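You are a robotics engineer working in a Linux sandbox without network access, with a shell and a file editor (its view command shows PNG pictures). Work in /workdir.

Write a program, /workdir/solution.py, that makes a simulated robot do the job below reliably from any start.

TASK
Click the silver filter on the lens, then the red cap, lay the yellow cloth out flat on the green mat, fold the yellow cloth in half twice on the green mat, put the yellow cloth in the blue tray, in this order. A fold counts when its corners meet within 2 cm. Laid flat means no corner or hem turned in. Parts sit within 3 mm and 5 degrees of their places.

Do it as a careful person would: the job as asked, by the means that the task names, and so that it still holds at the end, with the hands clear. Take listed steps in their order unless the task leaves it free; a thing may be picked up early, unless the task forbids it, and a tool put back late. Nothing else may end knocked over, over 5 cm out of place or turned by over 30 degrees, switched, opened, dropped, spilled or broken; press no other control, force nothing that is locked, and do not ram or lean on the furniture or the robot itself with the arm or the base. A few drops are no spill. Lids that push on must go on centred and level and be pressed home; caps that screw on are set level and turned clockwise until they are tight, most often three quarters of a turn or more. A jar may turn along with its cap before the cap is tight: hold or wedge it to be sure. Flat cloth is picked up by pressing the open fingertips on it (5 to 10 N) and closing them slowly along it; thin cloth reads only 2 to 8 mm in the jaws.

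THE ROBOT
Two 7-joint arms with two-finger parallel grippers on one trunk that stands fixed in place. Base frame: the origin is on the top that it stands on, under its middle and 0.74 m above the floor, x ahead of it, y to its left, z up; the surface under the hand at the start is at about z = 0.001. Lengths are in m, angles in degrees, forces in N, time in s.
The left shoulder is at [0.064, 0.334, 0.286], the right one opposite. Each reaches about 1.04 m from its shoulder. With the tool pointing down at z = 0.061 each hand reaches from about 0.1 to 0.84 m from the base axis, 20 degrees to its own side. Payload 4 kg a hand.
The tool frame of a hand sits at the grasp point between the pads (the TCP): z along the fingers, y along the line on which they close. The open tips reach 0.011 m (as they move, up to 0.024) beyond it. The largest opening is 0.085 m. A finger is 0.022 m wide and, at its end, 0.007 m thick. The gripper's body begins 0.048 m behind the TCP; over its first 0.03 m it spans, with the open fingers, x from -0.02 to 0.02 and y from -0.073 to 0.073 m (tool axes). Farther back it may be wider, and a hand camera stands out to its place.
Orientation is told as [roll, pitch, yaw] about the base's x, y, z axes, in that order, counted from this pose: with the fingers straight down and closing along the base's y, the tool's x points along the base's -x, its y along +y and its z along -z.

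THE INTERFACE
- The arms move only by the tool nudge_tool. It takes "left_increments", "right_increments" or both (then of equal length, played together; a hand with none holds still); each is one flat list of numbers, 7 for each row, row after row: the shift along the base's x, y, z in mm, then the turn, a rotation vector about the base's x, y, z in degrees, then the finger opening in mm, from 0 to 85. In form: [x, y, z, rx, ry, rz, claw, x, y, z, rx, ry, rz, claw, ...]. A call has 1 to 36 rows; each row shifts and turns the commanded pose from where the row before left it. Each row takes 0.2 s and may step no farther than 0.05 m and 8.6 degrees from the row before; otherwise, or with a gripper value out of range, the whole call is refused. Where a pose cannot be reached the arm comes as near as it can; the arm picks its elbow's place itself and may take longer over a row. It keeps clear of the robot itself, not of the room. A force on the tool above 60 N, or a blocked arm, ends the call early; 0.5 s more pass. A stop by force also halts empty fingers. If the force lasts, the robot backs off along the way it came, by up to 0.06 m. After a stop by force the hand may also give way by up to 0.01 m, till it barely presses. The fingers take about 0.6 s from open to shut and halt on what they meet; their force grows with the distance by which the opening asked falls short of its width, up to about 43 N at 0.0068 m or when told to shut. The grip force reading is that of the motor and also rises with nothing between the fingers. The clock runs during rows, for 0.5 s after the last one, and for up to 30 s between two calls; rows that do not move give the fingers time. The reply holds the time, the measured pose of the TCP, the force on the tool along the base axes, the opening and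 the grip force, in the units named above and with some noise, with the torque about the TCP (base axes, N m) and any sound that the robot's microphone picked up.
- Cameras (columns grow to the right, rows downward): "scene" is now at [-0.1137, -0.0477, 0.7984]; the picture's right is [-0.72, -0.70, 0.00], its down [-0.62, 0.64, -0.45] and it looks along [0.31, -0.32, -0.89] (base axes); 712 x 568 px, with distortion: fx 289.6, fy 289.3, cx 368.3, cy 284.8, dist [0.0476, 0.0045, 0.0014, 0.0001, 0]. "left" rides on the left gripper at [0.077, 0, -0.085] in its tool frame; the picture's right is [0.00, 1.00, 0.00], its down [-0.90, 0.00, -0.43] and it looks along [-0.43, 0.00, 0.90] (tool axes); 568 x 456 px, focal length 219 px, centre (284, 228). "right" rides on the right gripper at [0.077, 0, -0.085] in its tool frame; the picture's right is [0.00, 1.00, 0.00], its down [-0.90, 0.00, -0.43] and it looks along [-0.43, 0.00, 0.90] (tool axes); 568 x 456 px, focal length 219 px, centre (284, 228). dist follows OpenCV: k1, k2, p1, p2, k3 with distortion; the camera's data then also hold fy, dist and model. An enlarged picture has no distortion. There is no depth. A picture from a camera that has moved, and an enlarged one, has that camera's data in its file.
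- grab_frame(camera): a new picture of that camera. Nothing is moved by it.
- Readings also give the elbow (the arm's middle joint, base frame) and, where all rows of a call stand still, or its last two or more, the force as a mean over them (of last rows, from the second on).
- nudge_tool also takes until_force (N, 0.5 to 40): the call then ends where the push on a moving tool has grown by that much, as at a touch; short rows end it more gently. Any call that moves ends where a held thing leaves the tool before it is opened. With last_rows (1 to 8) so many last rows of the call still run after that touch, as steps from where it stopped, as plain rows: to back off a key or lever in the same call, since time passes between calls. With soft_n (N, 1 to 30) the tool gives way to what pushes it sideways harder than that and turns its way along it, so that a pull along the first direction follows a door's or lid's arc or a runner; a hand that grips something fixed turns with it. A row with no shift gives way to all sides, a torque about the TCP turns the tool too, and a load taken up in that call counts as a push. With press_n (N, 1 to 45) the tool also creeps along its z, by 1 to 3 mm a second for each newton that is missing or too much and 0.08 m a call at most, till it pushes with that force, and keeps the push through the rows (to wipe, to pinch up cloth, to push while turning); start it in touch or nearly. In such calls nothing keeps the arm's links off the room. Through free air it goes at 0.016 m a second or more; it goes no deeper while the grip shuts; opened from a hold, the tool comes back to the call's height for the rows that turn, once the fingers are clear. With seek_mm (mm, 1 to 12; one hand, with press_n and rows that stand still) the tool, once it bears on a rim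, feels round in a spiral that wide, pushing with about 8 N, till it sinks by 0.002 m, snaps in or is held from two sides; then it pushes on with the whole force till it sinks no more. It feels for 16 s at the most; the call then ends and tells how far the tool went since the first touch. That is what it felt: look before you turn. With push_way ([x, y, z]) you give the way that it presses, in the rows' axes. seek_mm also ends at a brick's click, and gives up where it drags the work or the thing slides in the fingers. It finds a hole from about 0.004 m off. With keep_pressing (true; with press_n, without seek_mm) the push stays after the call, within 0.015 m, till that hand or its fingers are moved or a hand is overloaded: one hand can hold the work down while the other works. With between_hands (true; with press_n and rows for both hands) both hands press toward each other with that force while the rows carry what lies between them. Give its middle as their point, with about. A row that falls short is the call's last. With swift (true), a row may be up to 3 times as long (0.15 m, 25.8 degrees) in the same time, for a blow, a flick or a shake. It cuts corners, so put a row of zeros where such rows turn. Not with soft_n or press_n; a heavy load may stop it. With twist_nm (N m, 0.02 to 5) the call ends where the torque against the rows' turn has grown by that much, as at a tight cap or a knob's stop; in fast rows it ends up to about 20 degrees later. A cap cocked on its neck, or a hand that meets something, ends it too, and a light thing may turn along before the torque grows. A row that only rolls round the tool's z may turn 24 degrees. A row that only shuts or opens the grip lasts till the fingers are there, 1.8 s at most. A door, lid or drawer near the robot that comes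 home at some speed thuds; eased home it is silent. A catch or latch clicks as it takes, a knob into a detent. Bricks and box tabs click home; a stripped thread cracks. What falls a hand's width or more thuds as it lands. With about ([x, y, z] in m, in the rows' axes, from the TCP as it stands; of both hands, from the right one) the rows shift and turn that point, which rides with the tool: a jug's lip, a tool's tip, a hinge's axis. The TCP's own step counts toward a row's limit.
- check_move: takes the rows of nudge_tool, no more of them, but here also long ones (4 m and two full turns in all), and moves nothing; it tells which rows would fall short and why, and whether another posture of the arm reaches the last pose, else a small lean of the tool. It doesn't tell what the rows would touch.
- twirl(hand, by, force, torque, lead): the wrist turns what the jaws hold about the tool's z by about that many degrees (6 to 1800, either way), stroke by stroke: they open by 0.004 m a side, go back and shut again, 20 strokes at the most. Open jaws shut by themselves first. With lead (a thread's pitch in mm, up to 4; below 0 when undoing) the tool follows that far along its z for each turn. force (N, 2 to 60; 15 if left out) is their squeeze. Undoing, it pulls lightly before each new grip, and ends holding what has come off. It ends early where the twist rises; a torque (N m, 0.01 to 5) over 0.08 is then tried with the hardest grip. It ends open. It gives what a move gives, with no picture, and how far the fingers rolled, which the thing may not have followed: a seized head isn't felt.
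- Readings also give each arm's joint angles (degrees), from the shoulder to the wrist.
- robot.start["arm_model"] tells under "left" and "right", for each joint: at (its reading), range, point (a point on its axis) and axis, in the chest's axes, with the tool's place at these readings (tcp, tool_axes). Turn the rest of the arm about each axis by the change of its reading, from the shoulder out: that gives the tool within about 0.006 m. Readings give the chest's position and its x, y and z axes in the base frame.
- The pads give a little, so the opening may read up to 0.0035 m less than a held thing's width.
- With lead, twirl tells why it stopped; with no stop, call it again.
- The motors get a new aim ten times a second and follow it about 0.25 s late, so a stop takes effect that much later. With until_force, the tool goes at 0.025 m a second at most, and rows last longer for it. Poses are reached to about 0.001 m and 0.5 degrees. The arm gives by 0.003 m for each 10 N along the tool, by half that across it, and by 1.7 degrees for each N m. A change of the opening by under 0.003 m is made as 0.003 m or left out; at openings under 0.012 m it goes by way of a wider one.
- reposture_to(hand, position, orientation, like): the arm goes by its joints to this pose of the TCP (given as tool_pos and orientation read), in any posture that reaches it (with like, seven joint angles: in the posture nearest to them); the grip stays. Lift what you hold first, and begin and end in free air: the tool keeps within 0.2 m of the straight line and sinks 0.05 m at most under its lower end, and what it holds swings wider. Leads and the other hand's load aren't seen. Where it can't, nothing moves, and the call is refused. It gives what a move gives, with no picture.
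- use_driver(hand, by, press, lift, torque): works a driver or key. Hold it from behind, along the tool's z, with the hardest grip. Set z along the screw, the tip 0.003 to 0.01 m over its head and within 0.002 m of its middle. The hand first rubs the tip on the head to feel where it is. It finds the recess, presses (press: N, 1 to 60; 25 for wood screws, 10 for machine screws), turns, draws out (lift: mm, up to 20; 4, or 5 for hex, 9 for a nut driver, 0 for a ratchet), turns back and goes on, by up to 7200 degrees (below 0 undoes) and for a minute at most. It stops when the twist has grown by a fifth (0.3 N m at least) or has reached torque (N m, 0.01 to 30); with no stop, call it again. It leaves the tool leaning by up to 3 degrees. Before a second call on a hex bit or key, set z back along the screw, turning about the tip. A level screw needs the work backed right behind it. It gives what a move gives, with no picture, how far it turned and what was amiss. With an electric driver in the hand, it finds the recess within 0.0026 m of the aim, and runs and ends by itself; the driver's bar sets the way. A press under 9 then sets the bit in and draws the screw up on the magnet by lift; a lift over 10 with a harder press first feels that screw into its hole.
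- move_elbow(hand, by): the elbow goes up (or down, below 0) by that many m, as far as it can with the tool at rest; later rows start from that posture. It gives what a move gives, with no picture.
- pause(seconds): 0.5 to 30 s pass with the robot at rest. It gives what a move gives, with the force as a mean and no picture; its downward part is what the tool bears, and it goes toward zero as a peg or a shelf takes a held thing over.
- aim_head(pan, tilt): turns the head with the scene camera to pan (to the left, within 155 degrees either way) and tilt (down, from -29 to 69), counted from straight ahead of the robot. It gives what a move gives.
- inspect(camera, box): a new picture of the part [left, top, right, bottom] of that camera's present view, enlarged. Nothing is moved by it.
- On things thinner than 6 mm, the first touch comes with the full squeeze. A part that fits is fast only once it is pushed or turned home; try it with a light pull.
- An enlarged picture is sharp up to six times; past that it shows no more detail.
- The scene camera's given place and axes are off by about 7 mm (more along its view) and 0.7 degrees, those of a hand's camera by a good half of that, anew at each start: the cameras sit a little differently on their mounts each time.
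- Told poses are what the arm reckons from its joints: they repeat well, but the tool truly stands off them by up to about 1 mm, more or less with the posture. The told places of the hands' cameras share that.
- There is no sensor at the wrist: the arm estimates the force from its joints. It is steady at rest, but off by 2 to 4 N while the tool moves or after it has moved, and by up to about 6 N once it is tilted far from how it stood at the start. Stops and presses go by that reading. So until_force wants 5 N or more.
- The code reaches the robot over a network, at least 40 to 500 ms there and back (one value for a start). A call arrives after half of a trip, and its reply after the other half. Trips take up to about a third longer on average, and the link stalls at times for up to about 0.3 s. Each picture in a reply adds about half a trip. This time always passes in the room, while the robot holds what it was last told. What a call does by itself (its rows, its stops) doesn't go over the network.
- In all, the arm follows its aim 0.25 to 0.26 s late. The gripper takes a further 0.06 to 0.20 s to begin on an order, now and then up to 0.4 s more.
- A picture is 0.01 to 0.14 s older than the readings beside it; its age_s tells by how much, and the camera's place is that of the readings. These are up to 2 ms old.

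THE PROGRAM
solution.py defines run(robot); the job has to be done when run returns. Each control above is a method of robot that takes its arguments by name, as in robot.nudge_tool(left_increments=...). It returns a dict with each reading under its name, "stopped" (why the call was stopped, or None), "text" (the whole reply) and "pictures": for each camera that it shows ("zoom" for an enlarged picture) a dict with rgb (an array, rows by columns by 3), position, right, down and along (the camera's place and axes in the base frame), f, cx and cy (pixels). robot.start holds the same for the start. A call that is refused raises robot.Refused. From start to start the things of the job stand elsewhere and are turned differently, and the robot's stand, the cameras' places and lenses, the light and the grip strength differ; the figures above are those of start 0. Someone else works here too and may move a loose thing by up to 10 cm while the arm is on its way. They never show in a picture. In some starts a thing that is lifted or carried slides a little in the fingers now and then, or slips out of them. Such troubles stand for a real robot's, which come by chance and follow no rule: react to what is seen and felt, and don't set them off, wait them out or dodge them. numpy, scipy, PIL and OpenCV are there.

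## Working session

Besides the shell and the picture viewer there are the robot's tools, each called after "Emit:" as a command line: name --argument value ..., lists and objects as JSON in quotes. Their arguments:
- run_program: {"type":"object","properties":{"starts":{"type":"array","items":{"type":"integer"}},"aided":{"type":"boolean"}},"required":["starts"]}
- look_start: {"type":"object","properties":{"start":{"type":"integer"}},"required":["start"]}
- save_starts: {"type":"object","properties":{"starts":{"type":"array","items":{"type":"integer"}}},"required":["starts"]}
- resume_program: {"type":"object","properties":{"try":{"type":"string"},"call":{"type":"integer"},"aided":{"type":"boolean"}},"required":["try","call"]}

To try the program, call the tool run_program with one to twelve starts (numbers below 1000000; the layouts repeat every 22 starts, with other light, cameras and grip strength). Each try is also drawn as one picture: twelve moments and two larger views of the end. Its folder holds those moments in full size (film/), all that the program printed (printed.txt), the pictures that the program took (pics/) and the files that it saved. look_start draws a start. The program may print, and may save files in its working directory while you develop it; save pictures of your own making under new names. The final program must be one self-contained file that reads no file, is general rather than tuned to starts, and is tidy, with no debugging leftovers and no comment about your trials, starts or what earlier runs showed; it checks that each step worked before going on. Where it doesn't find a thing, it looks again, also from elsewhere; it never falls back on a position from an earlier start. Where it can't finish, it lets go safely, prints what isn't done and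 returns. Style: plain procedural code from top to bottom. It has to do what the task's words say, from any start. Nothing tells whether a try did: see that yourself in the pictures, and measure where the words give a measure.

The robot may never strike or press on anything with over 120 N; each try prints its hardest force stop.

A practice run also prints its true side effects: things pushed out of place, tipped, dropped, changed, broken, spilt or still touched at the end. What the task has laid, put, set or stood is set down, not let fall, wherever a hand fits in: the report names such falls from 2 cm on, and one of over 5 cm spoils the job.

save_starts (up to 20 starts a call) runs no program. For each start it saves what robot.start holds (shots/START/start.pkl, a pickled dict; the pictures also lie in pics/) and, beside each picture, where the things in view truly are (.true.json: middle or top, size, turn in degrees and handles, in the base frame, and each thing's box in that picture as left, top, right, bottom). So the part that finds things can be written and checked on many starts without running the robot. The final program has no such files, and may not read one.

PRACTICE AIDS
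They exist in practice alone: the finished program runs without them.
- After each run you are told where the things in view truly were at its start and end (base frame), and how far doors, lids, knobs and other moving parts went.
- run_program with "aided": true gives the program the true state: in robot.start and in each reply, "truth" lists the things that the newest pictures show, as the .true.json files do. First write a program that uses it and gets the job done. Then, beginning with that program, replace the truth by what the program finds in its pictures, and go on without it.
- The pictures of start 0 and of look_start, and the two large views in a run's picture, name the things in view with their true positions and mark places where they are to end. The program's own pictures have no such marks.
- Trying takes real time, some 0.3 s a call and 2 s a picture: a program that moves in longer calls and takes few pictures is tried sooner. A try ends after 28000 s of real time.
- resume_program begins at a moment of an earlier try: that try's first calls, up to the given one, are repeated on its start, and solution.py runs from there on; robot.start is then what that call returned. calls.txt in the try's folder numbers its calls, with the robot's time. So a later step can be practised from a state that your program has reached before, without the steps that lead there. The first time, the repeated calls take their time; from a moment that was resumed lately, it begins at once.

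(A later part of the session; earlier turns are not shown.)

```bash
cd /workdir; cat src/d_cloth_vision.py src/f_main.py; cat src/b_camera.py
```

```text
# ---------------------------------------------------------------- seeing the cloth and the tray

SIDE = 0.35
CELL = 0.001
TRAY_FLOOR_Z, TRAY_RIM_Z = 0.004, 0.028


def top_view(pics, middle, half, z):
    """A map of the level z, each cell from the picture that looks down on it most steeply."""
    points = grid(middle, half, CELL, z)
    slants = [np.where(in_view(pic, points), np.linalg.norm(points[..., :2] - pic['position'][:2], axis=2), np.inf)
              for pic in pics]
    views = np.array([sample(pic, points) for pic in pics])
    view = np.take_along_axis(views, np.argmin(slants, axis=0)[None, ..., None], axis=0)[0]
    return points, view * np.isfinite(np.min(slants, axis=0))[..., None]


def cloth_outline(pics, middle, z=0.004):
    """Points along the edge of the cloth, a millimetre apart and anticlockwise, or None."""
    points, view = top_view(pics, middle, 0.55, z)
    on_wood = np.minimum(*(outside(bench[name], points[..., :2]) for name in ('mat', 'tray'))) > 0
    glare = on_wood & (view[..., 2] > 0.62 * view[..., 1])
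    mask = cv2.morphologyEx(cleaned(is_yellow(view) & ~glare, 3), cv2.MORPH_CLOSE, np.ones((5, 5), np.uint8))
    contours = cv2.findContours(mask, cv2.RETR_EXTERNAL, cv2.CHAIN_APPROX_NONE)[0]
    contour = max(contours, key=cv2.contourArea, default=None)
    if contour is None or cv2.contourArea(contour) * CELL ** 2 < 0.004:
        return None
    edge = points[contour[::-1, 0, 1], contour[::-1, 0, 0], :2]
    run = np.concatenate([[0], np.cumsum(np.linalg.norm(np.diff(edge, axis=0), axis=1))])
    return np.column_stack([np.interp(np.arange(0, run[-1], 0.001), run, values) for values in edge.T])


def area_of(outline):
    """As a share of the whole cloth."""
    return cv2.contourArea(np.float32(outline)) / SIDE ** 2


def bends(outline, reach):
    """At each point of the outline: the heading into the cloth and the angle, between points `reach` mm to each side."""
    ahead, behind = (np.degrees(np.arctan2(*(np.roll(outline, shift, axis=0) - outline).T[::-1])) for shift in (-reach, reach))
    angles = (behind - ahead) % 360
    return ahead + angles / 2, angles


def is_smooth(corner, way):
    """Whether the last look at the cloth shows no fold or wrinkle just inside this corner; `way` is its heading."""
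    a, b = np.mgrid[0.012:0.066:CELL, 0.012:0.066:CELL][..., None]
    points = np.dstack([corner + a * unit(way - 45) + b * unit(way + 45), np.full_like(a, 0.004)])
    pic = min(bench['views'], key=lambda pic: length(pic['position'][:2] - corner) - in_view(pic, points).all())
    shade = np.log(cv2.GaussianBlur(sum(channels(sample(pic, points))[:2]), (0, 0), 2))
    return np.percentile(np.hypot(*np.gradient(shade)), 93) < 0.01


def tips_of(outline):
    """The outline's pointed places, each with the way into the cloth, its angle and whether it is a clean corner.

    A square tip may also be a fold's end, unless it is smooth or lies at the far side of a cloth that is well open."""
    (ways, angles), (wide_ways, wide_angles) = bends(outline, 30), bends(outline, 75)
    sharpest = np.min([np.roll(angles, shift) for shift in range(-20, 21)], axis=0)
    square = (np.abs(angles - 92) < 22) & (np.abs(wide_angles - 92) < 20) & (np.abs(wrapped(ways - wide_ways)) < 12)
    far = (area_of(outline) > 0.7) & (outline[:, 0] > outline[:, 0].mean() + 0.06)
    return [(outline[i], unit(wide_ways[i] if square[i] else ways[i]), angles[i],
             square[i] and (far[i] or is_smooth(outline[i], wide_ways[i])))
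            for i in np.nonzero((angles == sharpest) & (angles < 140))[0]]


def corner_of(outline, outward):
    return outline[np.argmax(outline @ outward)]


def quadrangle(outline):
    """The four corners of a cloth that lies square: near right, far right, far left, near left."""
    turn = rectangle_around(outline)[2]
    return np.array([corner_of(outline, unit(turn + angle)) for angle in (225, 315, 45, 135)])


def look_down(x, y):
    """A picture of the bench round this place, taken from the side of the robot's middle."""
    side = 1 if y < 0.15 else -1
    y += 0.12 * side
    hand = 'left' if y > 0 else 'right'
    park(other(hand))
    return overhead(hand, (x, y), 180 - 90 * side)


def see_cloth():
    lane = bench['lane']
    bench['scene'] = picture('scene')
    pics = bench['views'] = [look_down(0.3, lane + y) for y in (0.05, -0.18)]
    outline = cloth_outline(pics, (0.3, lane))
    if outline is None or outline[:, 1].max() > lane + 0.22:
        pics.append(look_down(0.3, lane + 0.26))
    if outline is None or outline[:, 1].min() < lane - 0.3:
        pics.append(look_down(0.3, lane - 0.4))
    outline = cloth_outline(pics, (0.3, lane)) if len(pics) > 2 else outline
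    if outline is None:
        raise Trouble('the cloth is not in view')
    return outline


def cloth_has_moved():
    """Whether, since the last look at the cloth, it has both left some of the mat and covered some."""
    before, now = bench['scene']['rgb'], picture('scene')['rgb']
    return min(cleaned(is_yellow(a) & is_green(b) & ~is_yellow(b), 3).sum() for a, b in ((before, now), (now, before))) > 45


def see_corner(hand, near, outward, within):
    """The cloth's corner that points this way, as the hand's camera sees it from where it is."""
    outline = cloth_outline([picture(hand, [*near, 0], 1.5)], near)
    if outline is not None:
        gaps = np.linalg.norm(outline - near, axis=1)
        if gaps.min() < within:
            corner = corner_of(outline[gaps < within + 0.02], outward)
            if length(corner - near) < within:
                return corner
    raise Trouble('the cloth is not where it should be')


def is_whole(outline, corner):
    """Whether this corner of a cloth that lies square is pointed, with nothing missing along its two hems."""
    turn = rectangle_around(outline)[2]
    gaps = np.linalg.norm(outline - corner, axis=1)
    nearby = outline[gaps < 0.05] - corner
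    missing = sum(min((nearby @ unit(turn + angle + side)).max() for side in (0, 180)) for angle in (0, 90))
    return missing < 0.024 and bends(outline, 14)[1][gaps < 0.012].min() < 127


def lies_flat(outline, least):
    corners = quadrangle(outline)
    sides = np.linalg.norm(corners - np.roll(corners, 1, axis=0), axis=1)
    return (area_of(outline) > least and sides.min() > SIDE - 0.026 and outside(bench['mat'], outline).max() < 0.006
            and all(is_whole(outline, corner) for corner in corners))


def lies_folded(outline, times):
    """Whether the outline is that of the cloth in two or four even layers."""
    corners = quadrangle(outline)
    sides = np.linalg.norm(corners - np.roll(corners, -1, axis=0), axis=1)
    wanted = np.tile([SIDE / 2, SIDE / times], 2)
    return np.abs(sides - wanted).max() < 0.018 and abs(area_of(outline) * 2 ** times - 1.02) < 0.1


def tray_in(pics, near, within):
    """The rectangle of the tray's rim, or None."""
    points = grid(near, within, 0.002, TRAY_RIM_Z)
    blue = largest_part(cleaned(np.any([is_blue(sample(pic, points)) for pic in pics], axis=0), 3))
    tray = rectangle_around(points[blue > 0][:, :2]) if blue.sum() > 1500 else None
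    return tray if tray is not None and 0.2 < tray[3:].min() and tray[3:].max() < 0.32 else None


def find_tray():
    """Where the tray stands, roughly; it is sought beside the mat too."""
    mat = bench['mat']
    tray = tray_in(bench['pics'], mat[:2], 0.75)
    for side in (-1, 1):
        if tray is None:
            tray = tray_in([look_down(0.28, mat[1] + side * 0.4)], mat[:2], 0.75)
    if tray is None:
        raise Trouble('the blue tray is not in view')
    return tray


def see_tray():
    """The tray, from right above it, and that picture."""
    for _ in range(3):
        near = bench['tray'][:2]
        pic = look_down(max(near[0], 0.24), near[1])
        tray = tray_in([pic], near, 0.3)
        bench['tray'] = find_tray() if tray is None else tray
        if tray is not None and length(tray[:2] - near) < 0.04:
            return tray, pic
    raise Trouble('the blue tray is not in view')


# ---------------------------------------------------------------- the job

def fit_part(name):
    shunned = []
    for tries_left in reversed(range(7)):
        try:
            return click_on(name, shunned)
        except (Trouble, robot.Refused):
            if not tries_left:
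                raise
            for hand in HANDS:
                rise(hand)
            survey()


def put_cloth_away(left_to_do):
    """Looks at the cloth and does what comes next, till it lies folded in the tray."""
    bench['tray'] = find_tray()
    choose_workplace()
    folds, laid_out = 0, False       # what the cloth should have had done to it by now
    spent, tangled = [], 0
    for round_ in range(24):
        try:
            outline = see_cloth()
            if folds == 2 and lies_folded(outline, 2):
                left_to_do[:] = STEPS[4:]
                into_tray(outline)
                if lies_in_tray():
                    return
            elif folds and lies_folded(outline, 1):
                folds = 2
                fold_again(outline)
            elif lies_flat(outline, 0.975 - 0.004 * round_):
                left_to_do[:], folds, laid_out = STEPS[3:], 1, False
                fold_once(outline)
            else:
                left_to_do[:], folds = STEPS[2:], 0
                tangled = tangled + 1 if area_of(outline) < 0.4 else 0
                laid_out = untwist(outline) if tangled % 4 == 2 else open_further(outline, spent, laid_out)
        except (Trouble, robot.Refused):
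            laid_out = False
            put_cloth_down()
    raise Trouble('too many tries with the cloth')


STEPS = ['click the filter on the lens', 'click the cap on', 'lay the cloth flat', 'fold the cloth twice',
         'put the cloth in the tray']


def run(the_robot):
    global robot
    robot = the_robot
    note(robot.start)
    opening.update(dict.fromkeys(HANDS, 85))
    left_to_do = list(STEPS)
    try:
        survey()
        for name in ('filter', 'cap'):
            fit_part(name)
            left_to_do.pop(0)
        put_cloth_away(left_to_do)
    except (Trouble, robot.Refused) as trouble:
        print(f'Stopped, as {trouble}. Not done: {"; ".join(left_to_do)}.')
    for hand in HANDS:
        rise(hand)


# ---------------------------------------------------------------- cameras

MAT_Z = 0.002
mounts = {name: np.zeros(6) for name in ('scene',) + HANDS}


def picture(name, aim=None, zoom=1.0):
    """A new picture of a camera, enlarged round the point `aim` if one is given."""
    if aim is None:
        return dict(robot.grab_frame(camera=name)['pictures'][name], name=name)
    pose = where(name)
    axes = tool_axes(pose)
    x, y, z = axes.T @ (np.asarray(aim) - pose[:3]) + [-0.077, 0, 0.085 + TCP_TO_TIP]
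    size = np.array([568, 456])
    middle = size / 2 + 219 * np.array([y, -0.9 * x - 0.43 * z]) / max(0.9 * z - 0.43 * x, 0.01)
    corner = np.clip(middle - size / zoom / 2, 0, size - size / zoom)
    box = [int(v) for v in (*corner, *(corner + size / zoom))]
    return dict(robot.inspect(camera=name, box=box)['pictures']['zoom'], name=name)


def camera_pose(pic, mount=None):
    """Place and axes of the camera, corrected for how it really sits on its mount."""
    mount = mounts[pic['name']] if mount is None else mount
    axes = np.column_stack([pic['right'], pic['down'], pic['along']])
    return pic['position'] + axes @ mount[:3], axes @ Rotation.from_rotvec(mount[3:]).as_matrix()


def radial_stretch(pic, flat):
    k1, k2 = pic.get('dist', (0, 0))[:2]
    r2 = np.sum(flat ** 2, axis=-1, keepdims=True)
    return 1 + k1 * r2 + k2 * r2 ** 2


def to_pixels(pic, points):
    place, axes = camera_pose(pic)
    seen = (np.asarray(points) - place) @ axes
    flat = np.clip(seen[..., :2] / np.maximum(seen[..., 2:], 1e-3), -3, 3)
    return flat * radial_stretch(pic, flat) * pic['f'] + [pic['cx'], pic['cy']] - 0.5


def to_plane(pic, pixels, z, mount=None):
    """Where the rays of these pixels meet the level plane at height z."""
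    bent = (np.asarray(pixels) + 0.5 - [pic['cx'], pic['cy']]) / pic['f']
    flat = bent
    for _ in range(5 if 'dist' in pic else 0):
        flat = bent / radial_stretch(pic, flat)
    place, axes = camera_pose(pic, mount)
    rays = flat @ axes[:, :2].T + axes[:, 2]
    return place[:2] + rays[..., :2] * (z - place[2]) / np.minimum(rays[..., 2:], -1e-3)


def sample(pic, points, image=None):
    """Colours (or another image's values) at a grid of points; black where the picture ends."""
    pixels = to_pixels(pic, points).astype(np.float32)
    return cv2.remap(pic['rgb'] if image is None else image, pixels[..., 0], pixels[..., 1], cv2.INTER_LINEAR)


def in_view(pic, points):
    """Whether the points lie in the picture, clear of the camera's own open gripper."""
    pixels = to_pixels(pic, points)
    inside = np.all((pixels > 1) & (pixels < np.array(pic['rgb'].shape[1::-1]) - 2), axis=-1)
    sideways, downward = np.moveaxis((pixels - [pic['cx'], pic['cy']]) / pic['f'], -1, 0)
    return inside & ((pic['name'] == 'scene') | (downward < np.where(np.abs(sideways) < 0.34, 0.66, 0.15)))


def grid(middle, half, cell, z):
    """Points of a level square; a cell's [column, row] counts along [x, y]."""
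    steps = np.arange(-round(half / cell), round(half / cell) + 1) * cell
    x, y = np.meshgrid(middle[0] + steps, middle[1] + steps)
    return np.dstack([x, y, np.full_like(x, z)])


def channels(rgb):
    return [channel.astype(np.float32) + 1 for channel in np.moveaxis(rgb, -1, 0)]


def is_green(rgb):
    r, g, b = channels(rgb)
    return (g > 1.12 * r) & (g > 1.04 * b) & (g > 35)


def is_yellow(rgb):
    r, g, b = channels(rgb)
    glaring = (g > 215) & (r > 0.88 * g) & (g - b > 0.8 * (r - b)) & (b < 0.82 * g)
    return glaring | (2 * g - r - b > 0.2 * g) & (r > 0.93 * g) & (b < 0.66 * g) & (g > 25)


def is_blue(rgb):
    r, g, b = channels(rgb)
    return (b > 1.45 * r) & (b > 1.15 * g) & (b > 35)


def is_red(rgb):
    r, g, b = channels(rgb)
    return (r > 1.6 * g) & (g < 1.28 * b) & (r > 90)


def is_wood(rgb):
    r, g, b = channels(rgb)
    return (r > 1.1 * g) & (r < 1.6 * g) & (g > 1.12 * b) & (2 * g - r - b < 0.18 * g) & (r > 70)


def is_bare(rgb):
    return is_wood(rgb) | is_green(rgb) | is_yellow(rgb)


def cleaned(mask, size):
    return cv2.morphologyEx(mask.astype(np.uint8), cv2.MORPH_OPEN, np.ones((size, size), np.uint8))


def largest_part(mask):
    count, labels, stats, _ = cv2.connectedComponentsWithStats(mask)
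    return (labels == 1 + np.argmax(stats[1:, cv2.CC_STAT_AREA])).astype(np.uint8) if count > 1 else mask


# ---------------------------------------------------------------- mat, tray and the cameras' mounts

def rectangle_around(points):
    """The smallest rectangle round the points: [x, y, turn within 45 degrees, length along x, along y]."""
    (x, y), (a, b), turn = cv2.minAreaRect(np.float32(points))
    quarters = round(turn / 90)
    return np.array([x, y, turn - 90 * quarters, *((b, a) if quarters % 2 else (a, b))])


def outside(rectangle, points):
    """How far the points lie outside the rectangle; negative inside."""
    offset = np.asarray(points) - rectangle[:2]
    along = np.abs(offset @ unit(rectangle[2])) - rectangle[3] / 2
    across = np.abs(offset @ unit(rectangle[2] + 90)) - rectangle[4] / 2
    return np.maximum(along, across)


def rough_mat(pics):
    points = grid((0.25, 0), 1.0, 0.004, MAT_Z)
    views = [sample(pic, points) for pic in pics]
    green = cleaned(np.any([is_green(view) for view in views], axis=0), 7)
    yellow = cleaned(np.any([is_yellow(view) for view in views], axis=0), 7)
    green &= largest_part(cv2.dilate(green | yellow, np.ones((9, 9), np.uint8)))
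    return rectangle_around(points[green > 0][:, :2]) if green.sum() > 4000 else None


def mat_edge_pixels(pic):
    """Pixels, to a fraction, at which the green of the mat meets the wood."""
    rgb = cv2.GaussianBlur(pic['rgb'], (0, 0), 0.8)
    r, g, b = channels(rgb)
    greenness = g - r
    green, wood = cleaned(is_green(rgb), 3) > 0, cleaned(is_wood(rgb), 3) > 0
    found = []
    for step in ((0, 1), (0, -1), (1, 0), (-1, 0)):
        def ahead(image, count):
            return np.roll(image, (-count * step[0], -count * step[1]), axis=(0, 1))
        level = (ahead(greenness, -3) + ahead(greenness, 4)) / 2
        here, there = greenness - level, ahead(greenness, 1) - level
        edge = ahead(green, -3) & ahead(wood, 4) & (here >= 0) & (there < 0)
        rows, columns = np.nonzero(edge[5:-5, 5:-5])
        part = (here / np.maximum(here - there, 1e-3))[rows + 5, columns + 5]
        found.append(np.column_stack([columns + 5 + step[1] * part, rows + 5 + step[0] * part]))
    return np.vstack(found)[::3]


def calibrate(pics, mat):
    """Finds the mounts, and the mat, for which all pictures agree on the mat's edges."""
    edges = [mat_edge_pixels(pic) for pic in pics]
    spread = np.concatenate([[0.007] * 3 + [0.012] * 3] + [[0.004] * 3 + [0.007] * 3] * 2)

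    def misses(values, pic, pixels):
        mount = values[5:].reshape(3, 6)[list(mounts).index(pic['name'])]
        return outside(values[:5], to_plane(pic, pixels, MAT_Z, mount))

    values = np.concatenate([mat, *mounts.values()])
    for gate in (0.04, 0.012, 0.003):
        kept = [(pic, edge[np.abs(misses(values, pic, edge)) < gate]) for pic, edge in zip(pics, edges)]

        def errors(values):
            edge_errors = [misses(values, pic, edge) * (0.3 if 'dist' in pic else 1) for pic, edge in kept]
            return np.concatenate(edge_errors + [0.001 * values[5:] / spread])
        scale = np.concatenate([[0.005, 0.005, 1, 0.005, 0.005], spread])
        values = least_squares(errors, values, loss='soft_l1', f_scale=gate / 4, x_scale=scale, max_nfev=15).x
    mounts.update(zip(mounts, values[5:].reshape(3, 6)))
    return values[:5]
```

```bash
cd /workdir; cat src/c_parts.py; diff dev/src_v3/e_cloth.py src/e_cloth.py | head -5; sed -n '/^def fold_once/,/^def drag_track/p' dev/src_v3/e_cloth.py | head -5; grep -n "^def " dev/src_v3/e_cloth.py
```

```text
# ---------------------------------------------------------------- finding the lens, the filter and the cap

SIZE = {'lens': (0.023, 0.066), 'filter': (0.025, 0.022), 'cap': (0.025, 0.014)}      # radius, height
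RIMS = {      # radius, depth under the top, and the arc that shows well, counted from the side away from the camera
    'lens': [(0.0212, 0, -90, 90)],
    'filter': [(0.0185, 0, -180, 180), (0.0213, 0, -70, 70)],
    'cap': [(0.025, 0, -104, 104), (0.025, 0.014, 112, 248)]}


def likeness(name, pic, places, top):
    """From 0 to 1: how well this picture shows the part at each of the places, with its top at this height."""
    radius, height = SIZE[name]
    around = np.array([unit(angle) for angle in range(0, 360, 30)])
    far = (places - pic['position'][:2]) @ around.T > 0

    def ring(size, z):
        points = np.dstack([places[:, None] + size * around, np.broadcast_to(z, far.shape)])
        return sample(pic, points)
    outline = np.where(far, top, 0.0)
    outer, inner = ring(radius + 0.009, outline), ring(radius - 0.008, np.where(far, top, top - height))
    light = np.median(outer.sum(axis=2), axis=1)[:, None]
    if name == 'cap':
        score = is_red(inner).mean(axis=1) * (1 - is_red(outer).mean(axis=1))
    elif name == 'lens':
        glass = ring(0.011, top).astype(float)
        tint = np.minimum(0.5 + (glass[..., 2] > 1.1 * glass[..., 0]).mean(axis=1), 1)
        score = (inner.sum(axis=2) < 0.5 * light).mean(axis=1) * tint * is_bare(outer).mean(axis=1)
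    else:
        glass, rim = ring(0.011, top).astype(float), ring(radius - 0.003, top).astype(float)
        silver = (rim[..., 2] > 0.62 * rim[..., 0]) & (rim.sum(axis=2) > 0.85 * light) & ~is_green(rim)
        score = (glass.sum(axis=2) < 0.7 * light).mean(axis=1) * silver.mean(axis=1) * is_bare(outer).mean(axis=1)
    return score * in_view(pic, np.column_stack([places, np.full(len(places), top)]))


def find_part(name, pics, near=(0.2, -0.1), within=0.6, top=None):
    """The place where the pictures show the part, or None."""
    top = SIZE[name][1] if top is None else top
    points = grid(near, within, 0.0025, top)
    blobs = 0
    for pic in pics:
        view = sample(pic, points)
        odd = np.float32(is_red(view) if name == 'cap' else ~is_bare(view) | (view.sum(axis=2) < 260))
        blobs += (cv2.blur(odd, (11, 11)) > 0.6) & (cv2.blur(odd, (41, 41)) < 0.65) & in_view(pic, points)
    places = points[blobs >= min(2, len(pics))][:32000, :2]
    if len(places) == 0:
        return None
    score = np.sort([likeness(name, pic, places, top) for pic in pics], axis=0)[-3:].mean(axis=0)
    best = (score > 0.9 * score.max()) & (np.linalg.norm(places - places[np.argmax(score)], axis=1) < 0.015)
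    return places[best].mean(axis=0) if score.max() > 0.55 else None


def rim_centre(name, pic, near):
    """The exact middle of a part's top, near this point, or None; the rim's size tells how far away it is."""
    cell, half = 0.00025, 0.04
    view = cv2.GaussianBlur(np.sqrt(sample(pic, grid(near, half, cell, near[2])).astype(np.float32)), (0, 0), 1.6)
    slopes = np.gradient(view, axis=(1, 0))
    camera = camera_pose(pic)[0]
    away = near - camera
    rim = np.array([[*unit(heading(away) + angle), radius, depth]
                    for radius, depth, first, last in RIMS[name] for angle in np.arange(first + 2, last, 4)])
    outward = rim[:, :2]
    marks = (away[:2] + rim[:, 2:3] * outward) * away[2] / (away[2] - rim[:, 3:]) - away[:2]

    best = np.array([0.0, 0.0, 1.0])      # shift along x and y, and scale
    for steps, step in (((16, 16, 4), (6e-4, 6e-4, 0.02)), ((4, 4, 5), (2e-4, 2e-4, 0.005)), ((3, 3, 4), (6e-5, 6e-5, 0.0012))):
        tries = best + np.mgrid[[slice(-n, n + 1) for n in steps]].reshape(3, -1).T * step
        cells = np.float32((tries[:, None, :2] + tries[:, None, 2:] * marks + half) / cell)
        across = sum(cv2.remap(slope, cells, None, cv2.INTER_CUBIC) * part[:, None] for slope, part in zip(slopes, outward.T))
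        edges = np.linalg.norm(across, axis=2)
        pick = np.argmax(np.sqrt(edges).mean(axis=1))
        best = tries[pick]
    if np.mean(edges[pick] > 0.15) < 0.75:
        return None
    return camera + (near + [best[0], best[1], 0] - camera) / best[2]


# ---------------------------------------------------------------- keeping clear

HAND_BALLS = np.array([      # x, y, z from the fingertips in the tool's axes, and radius
    [0, 0.04, -0.018, 0.012], [0, -0.04, -0.018, 0.012], [0, 0.046, -0.048, 0.014], [0, -0.046, -0.048, 0.014],
    [0, 0.052, -0.09, 0.02], [0, -0.052, -0.09, 0.02], [0, 0, -0.105, 0.036], [0, 0, -0.15, 0.042],
    [0, 0, -0.2, 0.046], [0, 0, -0.26, 0.046], [0, 0, -0.33, 0.048],
    [0.078, 0, -0.125, 0.028], [0.045, 0, -0.2, 0.045], [-0.034, 0, -0.128, 0.028]])


def column(bottom, top, radius):
    around = radius * np.array([[*unit(angle), 0] for angle in range(0, 360, 15)])
    return np.vstack([middle + around for middle in np.linspace(bottom, top, int(length(np.subtract(top, bottom)) / 0.01) + 1)])


def robot_surfaces():
    """Points on the camera mast and on the arms' feet."""
    plate = np.mgrid[-0.11:0.075:20j, -0.026:0.026:6j, 0.087:0.107:3j].reshape(3, -1).T
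    feet = [column([*foot, 0], [*foot, 0.33], 0.048) for foot in FOOT.values()]
    return np.vstack([column([0, 0, 0], [0, 0, 0.045], 0.052), column([0, 0, 0.05], [0, 0, 0.08], 0.04), plate,
                      column([0, 0, 0.11], [-0.1, 0, 0.75], 0.022), *feet])


def clutter(pics):
    """Points that may be filled by things on the bench: no picture sees the bare bench through them."""
    ground = grid((0.25, 0), 1.0, 0.01, 0)
    filled, found = ground[..., 0] > 0.02, []
    for z in np.arange(0.015, 0.14, 0.02):
        points = ground + z * UP
        filled &= ~np.any([is_bare(sample(pic, points)) & in_view(pic, points) for pic in pics], axis=0)
        found.append(points[filled])
    return np.vstack(found)


def strains(poses, obstacles):
    """For the hands' poses: numbers that grow as joints near their limits, and arms near obstacles or each other."""
    balls, found = [], []
    for hand, pose in poses.items():
        shoulder, elbow, wrist, excess = arm_points(hand, pose)
        outer = np.vstack([np.column_stack([pose[:3] + HAND_BALLS[:, :3] @ tool_axes(pose).T, HAND_BALLS[:, 3]]),
                           np.linspace([*wrist, 0.046], [*elbow, 0.05], 6)])
        gaps = obstacles.query(outer[:, :3], distance_upper_bound=0.1)[0] - outer[:, 3]
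        found += [excess, np.maximum(1 - gaps / 0.03, 0) ** 1.5]
        balls.append(np.vstack([outer, np.linspace([*elbow, 0.05], [*shoulder, 0.05], 7)[1:]]))
    if len(balls) == 2:
        a, b = balls
        gaps = np.linalg.norm(a[:, None, :3] - b[:, :3], axis=2) - a[:, 3:] - b[:, 3]
        found.append(np.maximum(1 - gaps.min(axis=1) / 0.045, 0) ** 1.5)
    return np.concatenate(found)


def crowding(hand, poses, obstacles):
    return sum(np.sum(strains({hand: pose}, obstacles) ** 2) for pose in poses)


def eased(wanted, before, obstacles):
    """The wanted poses, leant and turned no more than the joints and the room ask, and close to the poses before."""
    def with_change(change):
        return {hand: wanted[hand] + [0, 0, 0, *part] for hand, part in zip(wanted, change.reshape(-1, 3))}

    start = np.concatenate([[0, *(before[hand] - wanted[hand])[4:]] for hand in wanted])

    def errors(step):
        return np.concatenate([(start + step) / 25, step / 40, strains(with_change(start + step), obstacles)])
    return with_change(start + least_squares(errors, 0 * start, x_scale=10, xtol=1e-3, ftol=1e-3, max_nfev=30).x)


# ---------------------------------------------------------------- looking round

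bench = {}      # the last look round: its pictures, the mat and the clutter; later also the lens
PARKED = {'right': np.array([0.36, -0.45, 0.3, 180, 0, 0]), 'left': np.array([0.33, 0.28, 0.33, 90, 0, 0])}


def set_opening(hand, width):
    move({hand: [gripping(where(hand), width)]})


def rise(hand, z=0.18):
    """Straight up, if the hand is lower than z."""
    pose = where(hand)
    if pose[2] < z - 0.005:
        move({hand: [at_height(pose, z)]})


def park(hand):
    rise(hand)
    if length(where(hand)[:3] - PARKED[hand][:3]) > 0.02:
        swing(hand, PARKED[hand])


def overhead(hand, place, yaw, z=0.3):
    """A picture of the open hand's camera, looking almost straight down on this place."""
    rise(hand)
    if opening[hand] < 85:
        set_opening(hand, 85)
    swing(hand, wound(hand, [*place, z, yaw, *(-20 * unit(yaw))]))
    return picture(hand)


def survey():
    """Looks over the whole bench with all three cameras."""
    park('left')
    pics = [overhead('right', (0.3, y), yaw) for y, yaw in ((-0.1, 90), (-0.42, 90), (-0.42, 270), (-0.12, 270))]
    park('right')
    pics.append(picture('scene'))
    pics += [overhead('left', (0.3, y), yaw, 0.27) for y, yaw in ((-0.18, 90), (-0.18, 180), (-0.03, 250))]
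    park('left')
    mat = rough_mat(pics)
    if mat is None:
        raise Trouble('the green mat is not in view')
    bench.update(mat=calibrate(pics, mat), clutter=clutter(pics), pics=pics)


# ---------------------------------------------------------------- clicking the parts on

STACK_TOP = {'lens': 0.066, 'filter': 0.078, 'cap': 0.082}      # height of the lens with the parts on it
BELOW = {'filter': 'lens', 'cap': 'filter'}
JAWS = 68


def backed_off(pose, back, aside=0.0):
    """The pose drawn back along the fingers and, by `aside`, away from the camera's side."""
    axes = tool_axes(pose)
    return pose - [*(back * axes[:, 2] + aside * axes[:, 0]), 0, 0, 0]


def placed(pose, place):
    return np.array([*place[:2], *pose[2:]])


def plan_carry(part, lens, shunned):
    """The hand, and its poses at the part and on the lens, that keep best clear; both lean alike, so the part stays level.

    `part` and `lens` are the fingertips' places; `shunned` lists yaws at which the hand did not get down to the part."""
    cap = find_part('cap', bench['pics'])
    points = np.vstack([bench['clutter'], column([*lens[:2], 0], lens + 0.01 * UP, 0.025)]
                       + ([] if cap is None else [column([*cap, 0], [*cap, SIZE['cap'][1]], 0.025)]))

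    def obstacles(place):
        return cKDTree(np.vstack([robot_surfaces(), points[np.linalg.norm(points[:, :2] - place[:2], axis=1) > 0.04]]))

    def options(hand, place, lean, aside, tree):
        tip = place + 0.011 * abs(np.sin(np.radians(lean))) * UP
        poses = [wound(hand, [*tip, yaw, *(lean * unit(yaw))]) for yaw in range(0, 360, 15)]
        costs = [crowding(hand, [pose, backed_off(pose, 0.08, aside), at_height(pose, 0.18)], tree) for pose in poses]
        return [(cost, pose) for cost, pose in zip(costs, poses) if cost < 4]

    at_part, at_lens = obstacles(part), obstacles(lens)
    plans = []
    for hand in HANDS:
        for lean in range(-20, 21, 4):
            puts = options(hand, lens, lean, 0.03, at_lens)
            for pick_cost, pick in options(hand, part, lean, 0.0, at_part):
                pick_cost += 3 * sum(abs(unit(pick[3]) @ unit(yaw)) > 0.85 for yaw in shunned)
                for put_cost, put in puts:
                    twist = abs(put[3] - azimuth(hand, put) - pick[3] + azimuth(hand, pick))
                    cost = pick_cost + put_cost + (lean / 20) ** 2 + (twist / 150) ** 2 + 0.15 * (hand == 'left')
                    plans.append((cost, hand, pick, put))
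    plans = sorted(plans, key=lambda plan: plan[0])[:60]
    on_the_way = [cost + crowding(hand, np.linspace(at_height(pick, 0.14), at_height(put, 0.14), 6)[1:-1], at_lens)
                  for cost, hand, pick, put in plans]
    if min(on_the_way, default=np.inf) > 8:
        raise Trouble('the part is out of reach')
    return plans[np.argmin(on_the_way)][1:]


def press_down(hand, force, rows):
    """Presses straight down for a while; tells whether something snapped in."""
    play({hand: [[0, 0, 0, 0, 0, 0, opening[hand]]] * rows}, press_n=force, push_way=[0, 0, -1])
    return 'snap' in readings['text']


def look_at(name, hand, near):
    return rim_centre(name, picture(hand, near, 3), np.array(near))


def holds_part(hand):
    return 0.042 < readings[hand + '_gripper_width'] < 0.056


def lower_gently(hand, pose):
    move({hand: [shifted(pose, z=0.03)]})
    move({hand: [pose]}, step=0.005, until_force=10)


def locate_parts(name):
    """The middles of the tops of this part and of the one that it goes on, from the last look round."""
    below, pics = BELOW[name], bench['pics']
    lens = bench['lens'] if 'lens' in bench else find_part(below, pics, top=STACK_TOP[below])
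    part = find_part(name, pics)
    if part is not None and lens is not None:
        return np.append(part, SIZE[name][1] + MAT_Z * (outside(bench['mat'], part) < 0)), np.append(lens, STACK_TOP[below])
    part = find_part(name, pics, top=STACK_TOP[name] + 0.003)
    if part is None:
        raise Trouble(f'the {name} or the lens is not in view')
    return np.append(part, STACK_TOP[name] + 0.003), np.append(part, STACK_TOP[below])


def click_on(name, shunned):
    height = SIZE[name][1] - 0.001
    part, lens = locate_parts(name)
    bench.pop('lens', None)
    hand, pick, put = plan_carry(part - height * UP, np.append(lens[:2], STACK_TOP[name] - height), shunned)
    park(other(hand))
    rise(hand)
    swing(hand, at_height(pick, 0.18))

    move({hand: [gripping(backed_off(pick, 0.08), JAWS)]})
    part = look_at(name, hand, part)
    if part is None:
        raise Trouble(f'the {name} is no longer where it was')
    pick = placed(pick, part)
    lower_gently(hand, pick)
    set_opening(hand, 0)
    grip_to_top = part[2] - where(hand)[2]
    if not holds_part(hand):
        if where(hand)[2] > pick[2] + 0.006:
            shunned.append(pick[3])
        set_opening(hand, JAWS)
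        raise Trouble(f'the fingers missed the {name}')

    over = backed_off(put, 0.08, 0.03)
    move({hand: [at_height(pick, 0.14), at_height(over, 0.14), over]}, step=0.025)
    held = look_at(name, hand, where(hand)[:3] + grip_to_top * UP) if holds_part(hand) else None
    lens = look_at(BELOW[name], hand, lens)
    if held is None or lens is None:
        if holds_part(hand):
            move({hand: [at_height(over, 0.14), at_height(pick, 0.14)]}, step=0.025)
            lower_gently(hand, shifted(pick, z=-0.001))
        set_opening(hand, JAWS)
        raise Trouble(f'the {name} has slipped or the lens has moved')
    put = shifted(where(hand), (lens - held)[:2], lens[2] - held[2] + SIZE[name][1])
    move({hand: [shifted(put, z=0.025), shifted(put, z=0.004)]}, step=0.015)
    snapped = press_down(hand, 24, 10)
    set_opening(hand, JAWS)

    put = placed(at_height(put, STACK_TOP[name]), lens)
    for presses in range(5):
        move({hand: [backed_off(put, 0.07)]})
        top = look_at(name, hand, put[:3])
        if top is None or length((top - lens)[:2]) > 0.0035:
            raise Trouble(f'the {name} is not centred on the lens')
        if snapped:
            bench['lens'] = top[:2]
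            return
        if presses == 4:
            raise Trouble(f'the {name} has not clicked home')
        low_corner = 0.008 * np.clip(put[4:] @ unit(put[3]) / 3, -1, 1) * unit(put[3])
        move({hand: [gripping(shifted(placed(put, top), low_corner, z), 36) for z in (0.04, 0.012)]})
        snapped = press_down(hand, 32, 12) or abs(where(hand)[2] - STACK_TOP[name]) < 0.003
        move({hand: [gripping(shifted(put, z=0.02), 36), gripping(shifted(put, z=0.03), JAWS)]})
19,20c19,20
< def plan_pinches(spots, slack=0, later=()):
<     """A cost and poses for pinching at each hand's spot, which is a place and the way into the cloth.
---
> def plan_pinches(spots, later=()):
9:def surroundings():
19:def plan_pinches(spots, slack=0, later=()):
45:def bite(layers):
50:def hem_spot(outline, place, across, layers=1):
57:def jaw_way(pose, inward, width, layers=0):
67:def holds_cloth(hand, least=0.001):
71:def apart(poses):
80:def hover(poses):
94:def pinch(poses, inwards, width, layers=1):
110:def let_go(inwards, width=46, lift=0.08, **options):
116:def guide(goals, step=0.016, **options):
133:def carry(goals, step=0.016, **options):
138:def abreast(middle, z, half, yaws, *width):
143:def held_line():
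149:def clear_hands():
156:def put_cloth_down():
175:def choose_workplace():
186:def tip_pairs(outline):
204:def lay_along(track, turns, taut):
215:def track_goals(track, turns, width):
219:def draw_open(tips, turn):
240:def lay_out(outline, tips):
257:def open_further(outline, laid_out):
269:def iron(corner, way, along, layers):
285:def fold(outline, times):
331:def drag_track(start, pointing, tray, hand):
348:def lies_in_tray():
354:def into_tray(outline):
```

```bash
cd /workdir; sed -n 175,330p dev/src_v3/e_cloth.py; cat dev/src_v3/f_main.py | sed -n 15,50p; cat dev/mk.sh; cat dev/q33.py; cat dev/q22.py; ls dev
```

```text
def choose_workplace():
    """Where the cloth is to lie: its far hem, and its middle along y, straight ahead of what stands on the mat."""
    mat = bench['mat']
    lane = min((0.0, FOOT['right'][1], FOOT['left'][1]), key=lambda y: abs(y - mat[1]))
    edge = mat[0] + mat[3] / 2
    room = (mat[4] - SIDE) / 2 - 0.03
    away = np.sign(mat[1] - bench['lens'][1])
    lane = away * max(away * lane, away * bench['lens'][1] + SIDE / 2 + 0.08)
    bench.update(lane=np.clip(lane, mat[1] - room, mat[1] + room), far=np.clip(NEAREST + SIDE, edge - 0.02, edge - 0.005))


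def tip_pairs(outline):
    """Pairs of tips for the right and the left hand, those first that look most like the ends of one hem.

    With each comes the turn that sets it across, and whether it is the clean far hem of a cloth that lies well open."""
    pairs = []
    for right, left in permutations(tips_of(outline), 2):
        across = left[0] - right[0]
        turn = wrapped(90 - heading(across))
        if length(across) > 0.16 and abs(turn) < 100:
            far = area_of(outline) > 0.55 and abs(turn) < 45 and unit(-turn) @ (right[0] - outline.mean(axis=0)) > 0.06
            clean = far and 0.315 < length(across) < 0.365 and all(
                tip[3] and abs(wrapped(heading(tip[1]) + turn - way)) < 22 for tip, way in ((right, 135), (left, 225)))
            cost = (((length(across) - 0.34) / 0.035) ** 2 + (turn / 70) ** 2 - 6 * far - 3 * clean
                    + sum((max(tip[2] - 90, 0) / 15) ** 2 for tip in (right, left)))
            pairs.append((cost, {'right': right, 'left': left}, turn, clean))
    return [pair[1:] for pair in sorted(pairs, key=lambda pair: pair[0])]


def lay_along(track, turns, taut):
    """Stretches the held cloth, to this width at most, and takes it through the track's x and z."""
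    middle, half, yaws = held_line()
    carry([abreast(middle, 0.08, half, yaws)])
    if length(half) < taut / 2:
        carry([abreast(middle, 0.08, direction(half) * taut / 2, yaws)], 0.003, until_force=7)
    half = np.array([0, length(held_line()[1]) - 0.002])
    yaws = {hand: yaws[hand] + turns[hand] for hand in HANDS}
    carry([abreast(np.array([x, bench['lane']]), z, half, yaws) for x, z in track])


def track_goals(track, turns, width):
    return [abreast(np.array([x, bench['lane']]), z, np.array([0, width / 2]), turns) for x, z in (track[1], track[-1])]


def draw_open(tips, turn):
    """Lifts the cloth by two tips till it hangs free and lays it toward the robot; tells whether they were in reach.

    The way down is shallow at first, so that the mat combs the two free corners out to the far side."""
    far, turns = bench['far'], dict.fromkeys(HANDS, turn)
    track = [(0.3, 0.2), (far + 0.015, 0.34), (far + 0.015, 0.29), (far - 0.075, 0.247), (far - 0.218, 0.17),
             (max(far - 0.315, 0.125), 0.015)]
    spots = {}
    for hand, (tip, inward, *_) in tips.items():
        for depth in (0.045, 0.07, 0.095):
            spots[hand] = tip + depth * inward, inward
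            if plan_pinches({hand: spots[hand]}, 40)[0] < 4:
                break
    cost, poses = plan_pinches(spots, 40, track_goals(track, turns, 0.27))
    if cost < 20:
        pinch(poses, dict.fromkeys(HANDS, NO_WAY), 48)
        lay_along(track, turns, 0.288)
        let_go(dict.fromkeys(HANDS, NO_WAY), 48, press_n=4, push_way=[0, 0, -1])
    return cost < 20


def lay_out(outline, tips):
    """Lifts the cloth by its far hem and lays it flat, away from the robot; tells whether the hem was in reach."""
    near, far = max(bench['far'] - SIDE, NEAREST), bench['far'] - 0.025
    track = [(0.3, 0.3), (near, 0.36), (near, 0.335), (far - 0.02, 0.04), (far, 0.012), (far, 0.005)]
    inset, spots = 0.028, {}
    for hand, bend in zip(HANDS, (45, -45)):
        tip, way = tips[hand][0], heading(tips[hand][1])
        spots[hand] = hem_spot(outline, tip + inset * unit(way - bend), unit(way + bend))
    turns = {hand: wrapped(180 - heading(inward)) for hand, (_, inward) in spots.items()}
    cost, poses = plan_pinches(spots, 0, track_goals(track, turns, SIDE - 2 * inset))
    if cost < 20:
        pinch(poses, {hand: inward for hand, (_, inward) in spots.items()}, bite(1) + 8)
        lay_along(track, turns, SIDE - 2 * inset)
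        let_go(dict.fromkeys(HANDS, unit(180)))
    return cost < 20


def open_further(outline, laid_out):
    """Lays the cloth out if it is ready for that and was not just laid out, else draws it open; tells which."""
    for tips, turn, clean in tip_pairs(outline)[:6]:
        if clean and not laid_out and lay_out(outline, tips):
            return True
        if draw_open(tips, turn):
            return False
    raise Trouble("the cloth's corners are out of reach")


# ---------------------------------------------------------------- folding

def iron(corner, way, along, layers):
    """Flattens the curled hem at a corner: one finger pins the cloth, the other strokes outward as the jaws open."""
    plans = [plan_pinches({hand: (corner - 0.02 * way, way)}) for hand in HANDS]
    (hand, pose), = min(plans, key=lambda plan: plan[0])[1].items()
    pose = at_height(pose, MAT_Z + layers * LAYER / 1000)
    park(other(hand))
    rise(hand, 0.1)
    swing(hand, backed_off(pose, 0.1))
    for inset in (0.042, 0.012):
        stroke = jaw_way(shifted(placed(pose, corner + inset * along - 0.065 * way), z=0.003), -way, 85, -8)[-2::-1]
        move({hand: [stroke[0] + [0, 0, z, 0, 0, 0, 0] for z in (0.04, 0.012, 0.004)]}, 0.03)
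        move({hand: stroke[:1] * 3 + stroke + stroke[-1:]}, press_n=7, push_way=[0, 0, -1])
        pat = placed(pose, corner + inset * along - 0.016 * way)
        move({hand: [shifted(where(hand), z=0.03)] + [gripping(shifted(pat, z=z), 6) for z in (0.035, 0.035, 0.035, 0.012, 0, 0, 0.035)]}, 0.012)


def fold(outline, times):
    """The first fold goes toward the robot, the second toward the tray."""
    corners = quadrangle(outline)
    order = (1, 2, 0, 3) if times == 1 else (3, 2, 0, 1) if bench['tray'][1] < bench['lane'] else (1, 0, 2, 3)
    held, ends = (dict(zip(HANDS, corners[list(pair)])) for pair in (order[:2], order[2:]))
    way = direction(sum(ends.values()) - sum(held.values()))
    along = {hand: direction(held[other(hand)] - held[hand]) for hand in HANDS}
    insets = {hand: 0.025 if times == 2 and held[hand][0] > corners[:, 0].mean() else 0.045 for hand in HANDS}
    spots = {hand: hem_spot(outline, held[hand] + insets[hand] * along[hand], way, times) for hand in HANDS}
    cost, poses = plan_pinches(spots, 0, [{hand: [*(spots[hand][0] + 0.15 * way), 0.012, 0] for hand in HANDS}])
    if cost > 40:
        raise Trouble("the cloth's corners are out of reach")
    pinch(poses, dict.fromkeys(HANDS, way), bite(times) + 8, times)

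    def targets(expected, within):
        return {hand: see_corner(hand, expected[hand], way - along[hand], within) for hand in HANDS}

    def between(ends):
        return sum(ends[hand] + insets[hand] * along[hand] for hand in HANDS) / 2

    # Lifted straight up, the cloth draws its other end along, into easy reach.
    middle, half, yaws = held_line()
    back = 0.025 if times == 2 else np.clip(bench['far'] + 0.014 - middle[0], 0, 0.15)
    carry([abreast(middle - back * way, 0.23 + 0.005 * times, half, yaws)], 0.02)
    ends = targets({hand: held[hand] + (0.205 - back) * way for hand in HANDS}, 0.06)
    carry([abreast(between(ends) - 0.175 * way, 0.13, half, yaws)], 0.02)
    ends = targets(ends, 0.04)
    half = direction(ends['left'] - ends['right']) * length(half)
    way = direction(way - (way @ direction(half)) * direction(half))
    landing = between(ends) - (0.021 + 0.007 * times) * way
    if times == 1:      # The lower layer is left to peep out where the next fold is taken up, or the fingers would miss it.
        landing += [0, 0.008 * np.sign(bench['tray'][1] - bench['lane'])]

    def stroke(steps):
        return [abreast(landing + ahead / 1000 * way, MAT_Z + 0.002 * times + z / 1000, half, yaws, *width) for ahead, z, *width in steps]

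    carry(stroke([(-100, 107), (0, 7)]))
    # The rear finger tips the standing hem over.
    guide(stroke([(4, 7, 12), (14, 14, 24), (26, 28, 30), (30, 50, 30)]), 0.009)
    clear_hands()
    for hand, sign in zip(HANDS, (1, -1)):
        iron(ends[hand], way, sign * direction(half), 2 * times)


# ---------------------------------------------------------------- into the tray

            survey()


def put_cloth_away(left_to_do):
    """Looks at the cloth and does what comes next, till it lies folded in the tray."""
    bench['tray'] = find_tray()
    choose_workplace()
    folds, laid_out = 0, False       # what the cloth should have had done to it by now
    for round_ in range(18):
        try:
            outline = see_cloth()
            if folds == 2 and lies_folded(outline, 2):
                left_to_do[:] = STEPS[4:]
                into_tray(outline)
                if lies_in_tray():
                    return
            elif folds and lies_folded(outline, 1):
                folds = 2
                fold(outline, 2)
            elif lies_flat(outline, 0.975 - 0.004 * round_):
                left_to_do[:], folds, laid_out = STEPS[3:], 1, False
                fold(outline, 1)
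            else:
                left_to_do[:], folds = STEPS[2:], 0
                laid_out = open_further(outline, laid_out)
        except (Trouble, robot.Refused):
            laid_out = False
            put_cloth_down()
    raise Trouble('too many tries with the cloth')


STEPS = ['click the filter on the lens', 'click the cap on', 'lay the cloth flat', 'fold the cloth twice',
         'put the cloth in the tray']


def run(the_robot):
#!/bin/bash
# mk.sh [experiment [run whose state is embedded]] : builds solution.py
cd /workdir
if [ -z "$1" ]; then cat src/*.py > solution.py; else cat src/*.py dev/dbg.py dev/$1.py > solution.py; fi
if [ -n "$2" ]; then python3 -c "
import zlib,base64,glob
print('STATE =', base64.b64encode(zlib.compress(open(glob.glob('runs/$2/**/state.pkl', recursive=True)[0],'rb').read())))" >> solution.py; fi
if [ -n "$3" ]; then echo "$3" >> solution.py; fi
python3 -m py_compile solution.py
def rel(tag):
    t = truth(robot.grab_frame(camera='scene'))
    if not t: return print(tag, None)
    E = np.array(t['own_corners']); nr, fr, fl, nl = IDX
    print(tag, 'half', mm(length(held_line()[1])), 'R', mm(E[nr] - E[fr]), 'L', mm(E[nl] - E[fl]), 'z', mm(E[[nr, fr, nl, fl], 2]), 'F', [readings[h + '_force'][1] for h in HANDS], t['lies_open'])
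def run(r):
    global IDX
    begin(r); restore_any()
    outline = see_cloth()
    C = np.array(truth(robot.grab_frame(camera='scene'))['own_corners'])[:, :2]
    IDX = [np.argmax(C @ np.array(d)) for d in ((-1, -1), (1, -1), (1, 1), (-1, 1))]
    rel('flat')
    corners = quadrangle(outline)
    middles = corners[[0, 3]] / 2 + corners[[1, 2]] / 2
    across = direction(middles[1] - middles[0])
    ahead = unit(heading(across) - 90)
    cost, poses = plan_pinches({hand: (middle + sign * 0.025 * across - 0.002 * ahead, ahead, 0) for hand, middle, sign in zip(HANDS, middles, (1, -1))})
    pinch(poses, dict.fromkeys(HANDS, NO_WAY), 40); rel('pinched')
    middle, half, yaws = held_line()
    carry([abreast(middle, 0.04, half, yaws)]); rel('low')
    carry([abreast(middle, 0.21, half, yaws)]); rel('up')
    for s in (-4, 0, 2, 4, 6, 8, 4, 0, -4):
        guide([abreast(middle, 0.21, half + s / 1000 * across, yaws)], 0.003); note(robot.pause(seconds=1)); rel('s%d' % s)
import builtins
def print(*a, **k):
    with open('log.txt', 'a') as f: builtins.print(*a, **k, file=f)
_run = run
_guide = guide
def guide(goals, *a, **k):
    import sys
    f = sys._getframe(1)
    if f.f_code.co_name == 'fold_again':
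        tcs('landed'); L = f.f_locals
        print('  HANDS', str([mm(where(h)[:2]) for h in HANDS] + [mm(L['ends'][h]) for h in HANDS] + [mm(L['way'])]).replace(' ', ''))
    r = _guide(goals, *a, **k)
    if f.f_code.co_name == 'fold_again': tcs('released')
    return r
def run(r):
    watch_cloth(LIMIT)
    trace('click_on', lambda res, n, *_: n + ' #%d' % CALLS[0])
    trace('lies_in_tray')
    try: _run(Counting(r))
    except KeyError: print('LIMIT')
    tcs('end')
base.py
c1.py
c2.py
dbg.py
ds.py
e1.py
e10.py
e11.py
e12.py
e13.py
e14.py
e15.py
e16.py
e17.py
e18.py
e19.py
e2.py
e20.py
e21.py
e22.py
e3.py
e4.py
e5.py
e6.py
e7.py
e8.py
e9.py
e_cloth_v1.py
e_cloth_v2.py
ev.py
ev2.py
ev3.py
f1.py
f1b.py
fs.py
fs1.py
kin.py
last.sh
lay.py
lg.py
load.py
lowv.py
m1.py
m2.py
m3.py
map.py
mk.sh
mock.py
mont.py
outl.py
p1.py
p2.py
p3.py
p4.py
q1.py
q10.py
q11.py
q12.py
q13.py
q14.py
q15.py
q16.py
q17.py
q18.py
q19.py
q2.py
q20.py
q21.py
q22.py
q23.py
q24.py
q25.py
q26.py
q27.py
q28.py
q29.py
q3.py
q30.py
q31.py
q32.py
q33.py
q4.py
q5.py
q6.py
q7.py
q8.py
q9.py
show.sh
src_v1
src_v3
st.py
states.py
t1.py
t10.py
t11.py
t12.py
t13.py
t14.py
t15.py
t2.py
t20.py
t21.py
t22.py
t3.py
t4.py
t5.py
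t6.py
t7.py
t8.py
t9.py
z.sh
zs.sh
```

```bash
cd /workdir; cat dev/q23.py; cat dev/common.py 2>/dev/null | head -150; ls; ls tries | tail -30
```

```text
def trial(O, k, b, inset=0.02, force=10, tilt=2.0, gap=8, step=7, rep=1):
    h = 'right'; Q = quadrangle(O); c = Q[k]; way = direction(Q[3 - k] - c); along = direction(Q[2 if k == 3 else 1] - c)
    globals()['bite'] = lambda layers: b
    place = hem_spot(O, c + inset * along, way, 2)[0]
    pose = wound(h, [*place, 0.006, heading(along), 0, 0])
    widths = [*np.linspace(b + gap, 12, int(np.ceil((b + gap - 12) / step)) + 1), 0]
    tilts = np.degrees(np.arcsin(tilt * LAYER / (np.maximum(widths, 12) + 7)))
    W = [gripping(pose + [*(-way * w / 2000), -tip_shortfall(w), 0, *(t * way)], w) for w, t in zip(widths, tilts)]
    def rel():
        C = np.array(truth(readings_pic())['own_corners']); C = C[np.linalg.norm(C[:, :2] - c, axis=1) < 0.09]
        return str([[*mm([(p[:2] - c) @ along, (p[:2] - c) @ way, p[2]])] for p in C]).replace(' ', '')
    def readings_pic():
        picture(h, where(h)[:3] + [0, 0, 0.006], 4); return robot.grab_frame(camera=h)
    rise(h); swing(h, at_height(pose, 0.15))
    move({h: [W[0] + [0, 0, z, 0, 0, 0, 0] for z in (0.03, 0.012, 0.006, 0)]})
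    M0 = np.array(readings[h + '_moment'])[:2] @ np.array([-way[1], way[0]])
    P = dict(press_n=force, push_way=[0, 0, -1])
    move({h: W[:1] * 4}, **P); z0 = where(h)[2] - W[0][2]
    W = [w + [0, 0, z0, 0, 0, 0, 0] for w in W]
    print('M', np.round(np.array(readings[h + '_moment'])[:2] @ np.array([-way[1], way[0]]) - M0, 2), 'Fz', readings[h + '_force'][2], 'lean', (where(h)[4:] @ way).round(2), tilts[0].round(2), end=' ')
    print('k', k, 'b', b, 'tilt', tilt, 'F', force, rel(), end=' ')
    n = len(W)
    for part in (W[1:n - 3 - (step < 5) * 2], W[n - 3 - (step < 5) * 2:] + W[-1:]):
        move({h: [w for w in part for _ in range(rep)]}, **P); print(round(1000 * readings[h + '_gripper_width'], 1), rel(), end=' ')
    move({h: [shifted(where(h), z=0.02)]}, 0.01); print('up', rel())
    move({h: [shifted(where(h), z=-0.018)]}, 0.01); let_go({h: way}); print('   free', rel())
def run(r):
    begin(r); restore()
    O = see_cloth()
    for a in TRIALS: trial(O, **a)
__pycache__
dev
my
pics
runs
shots
solution.py
src
start0ls: cannot access 'tries': No such file or directory
```

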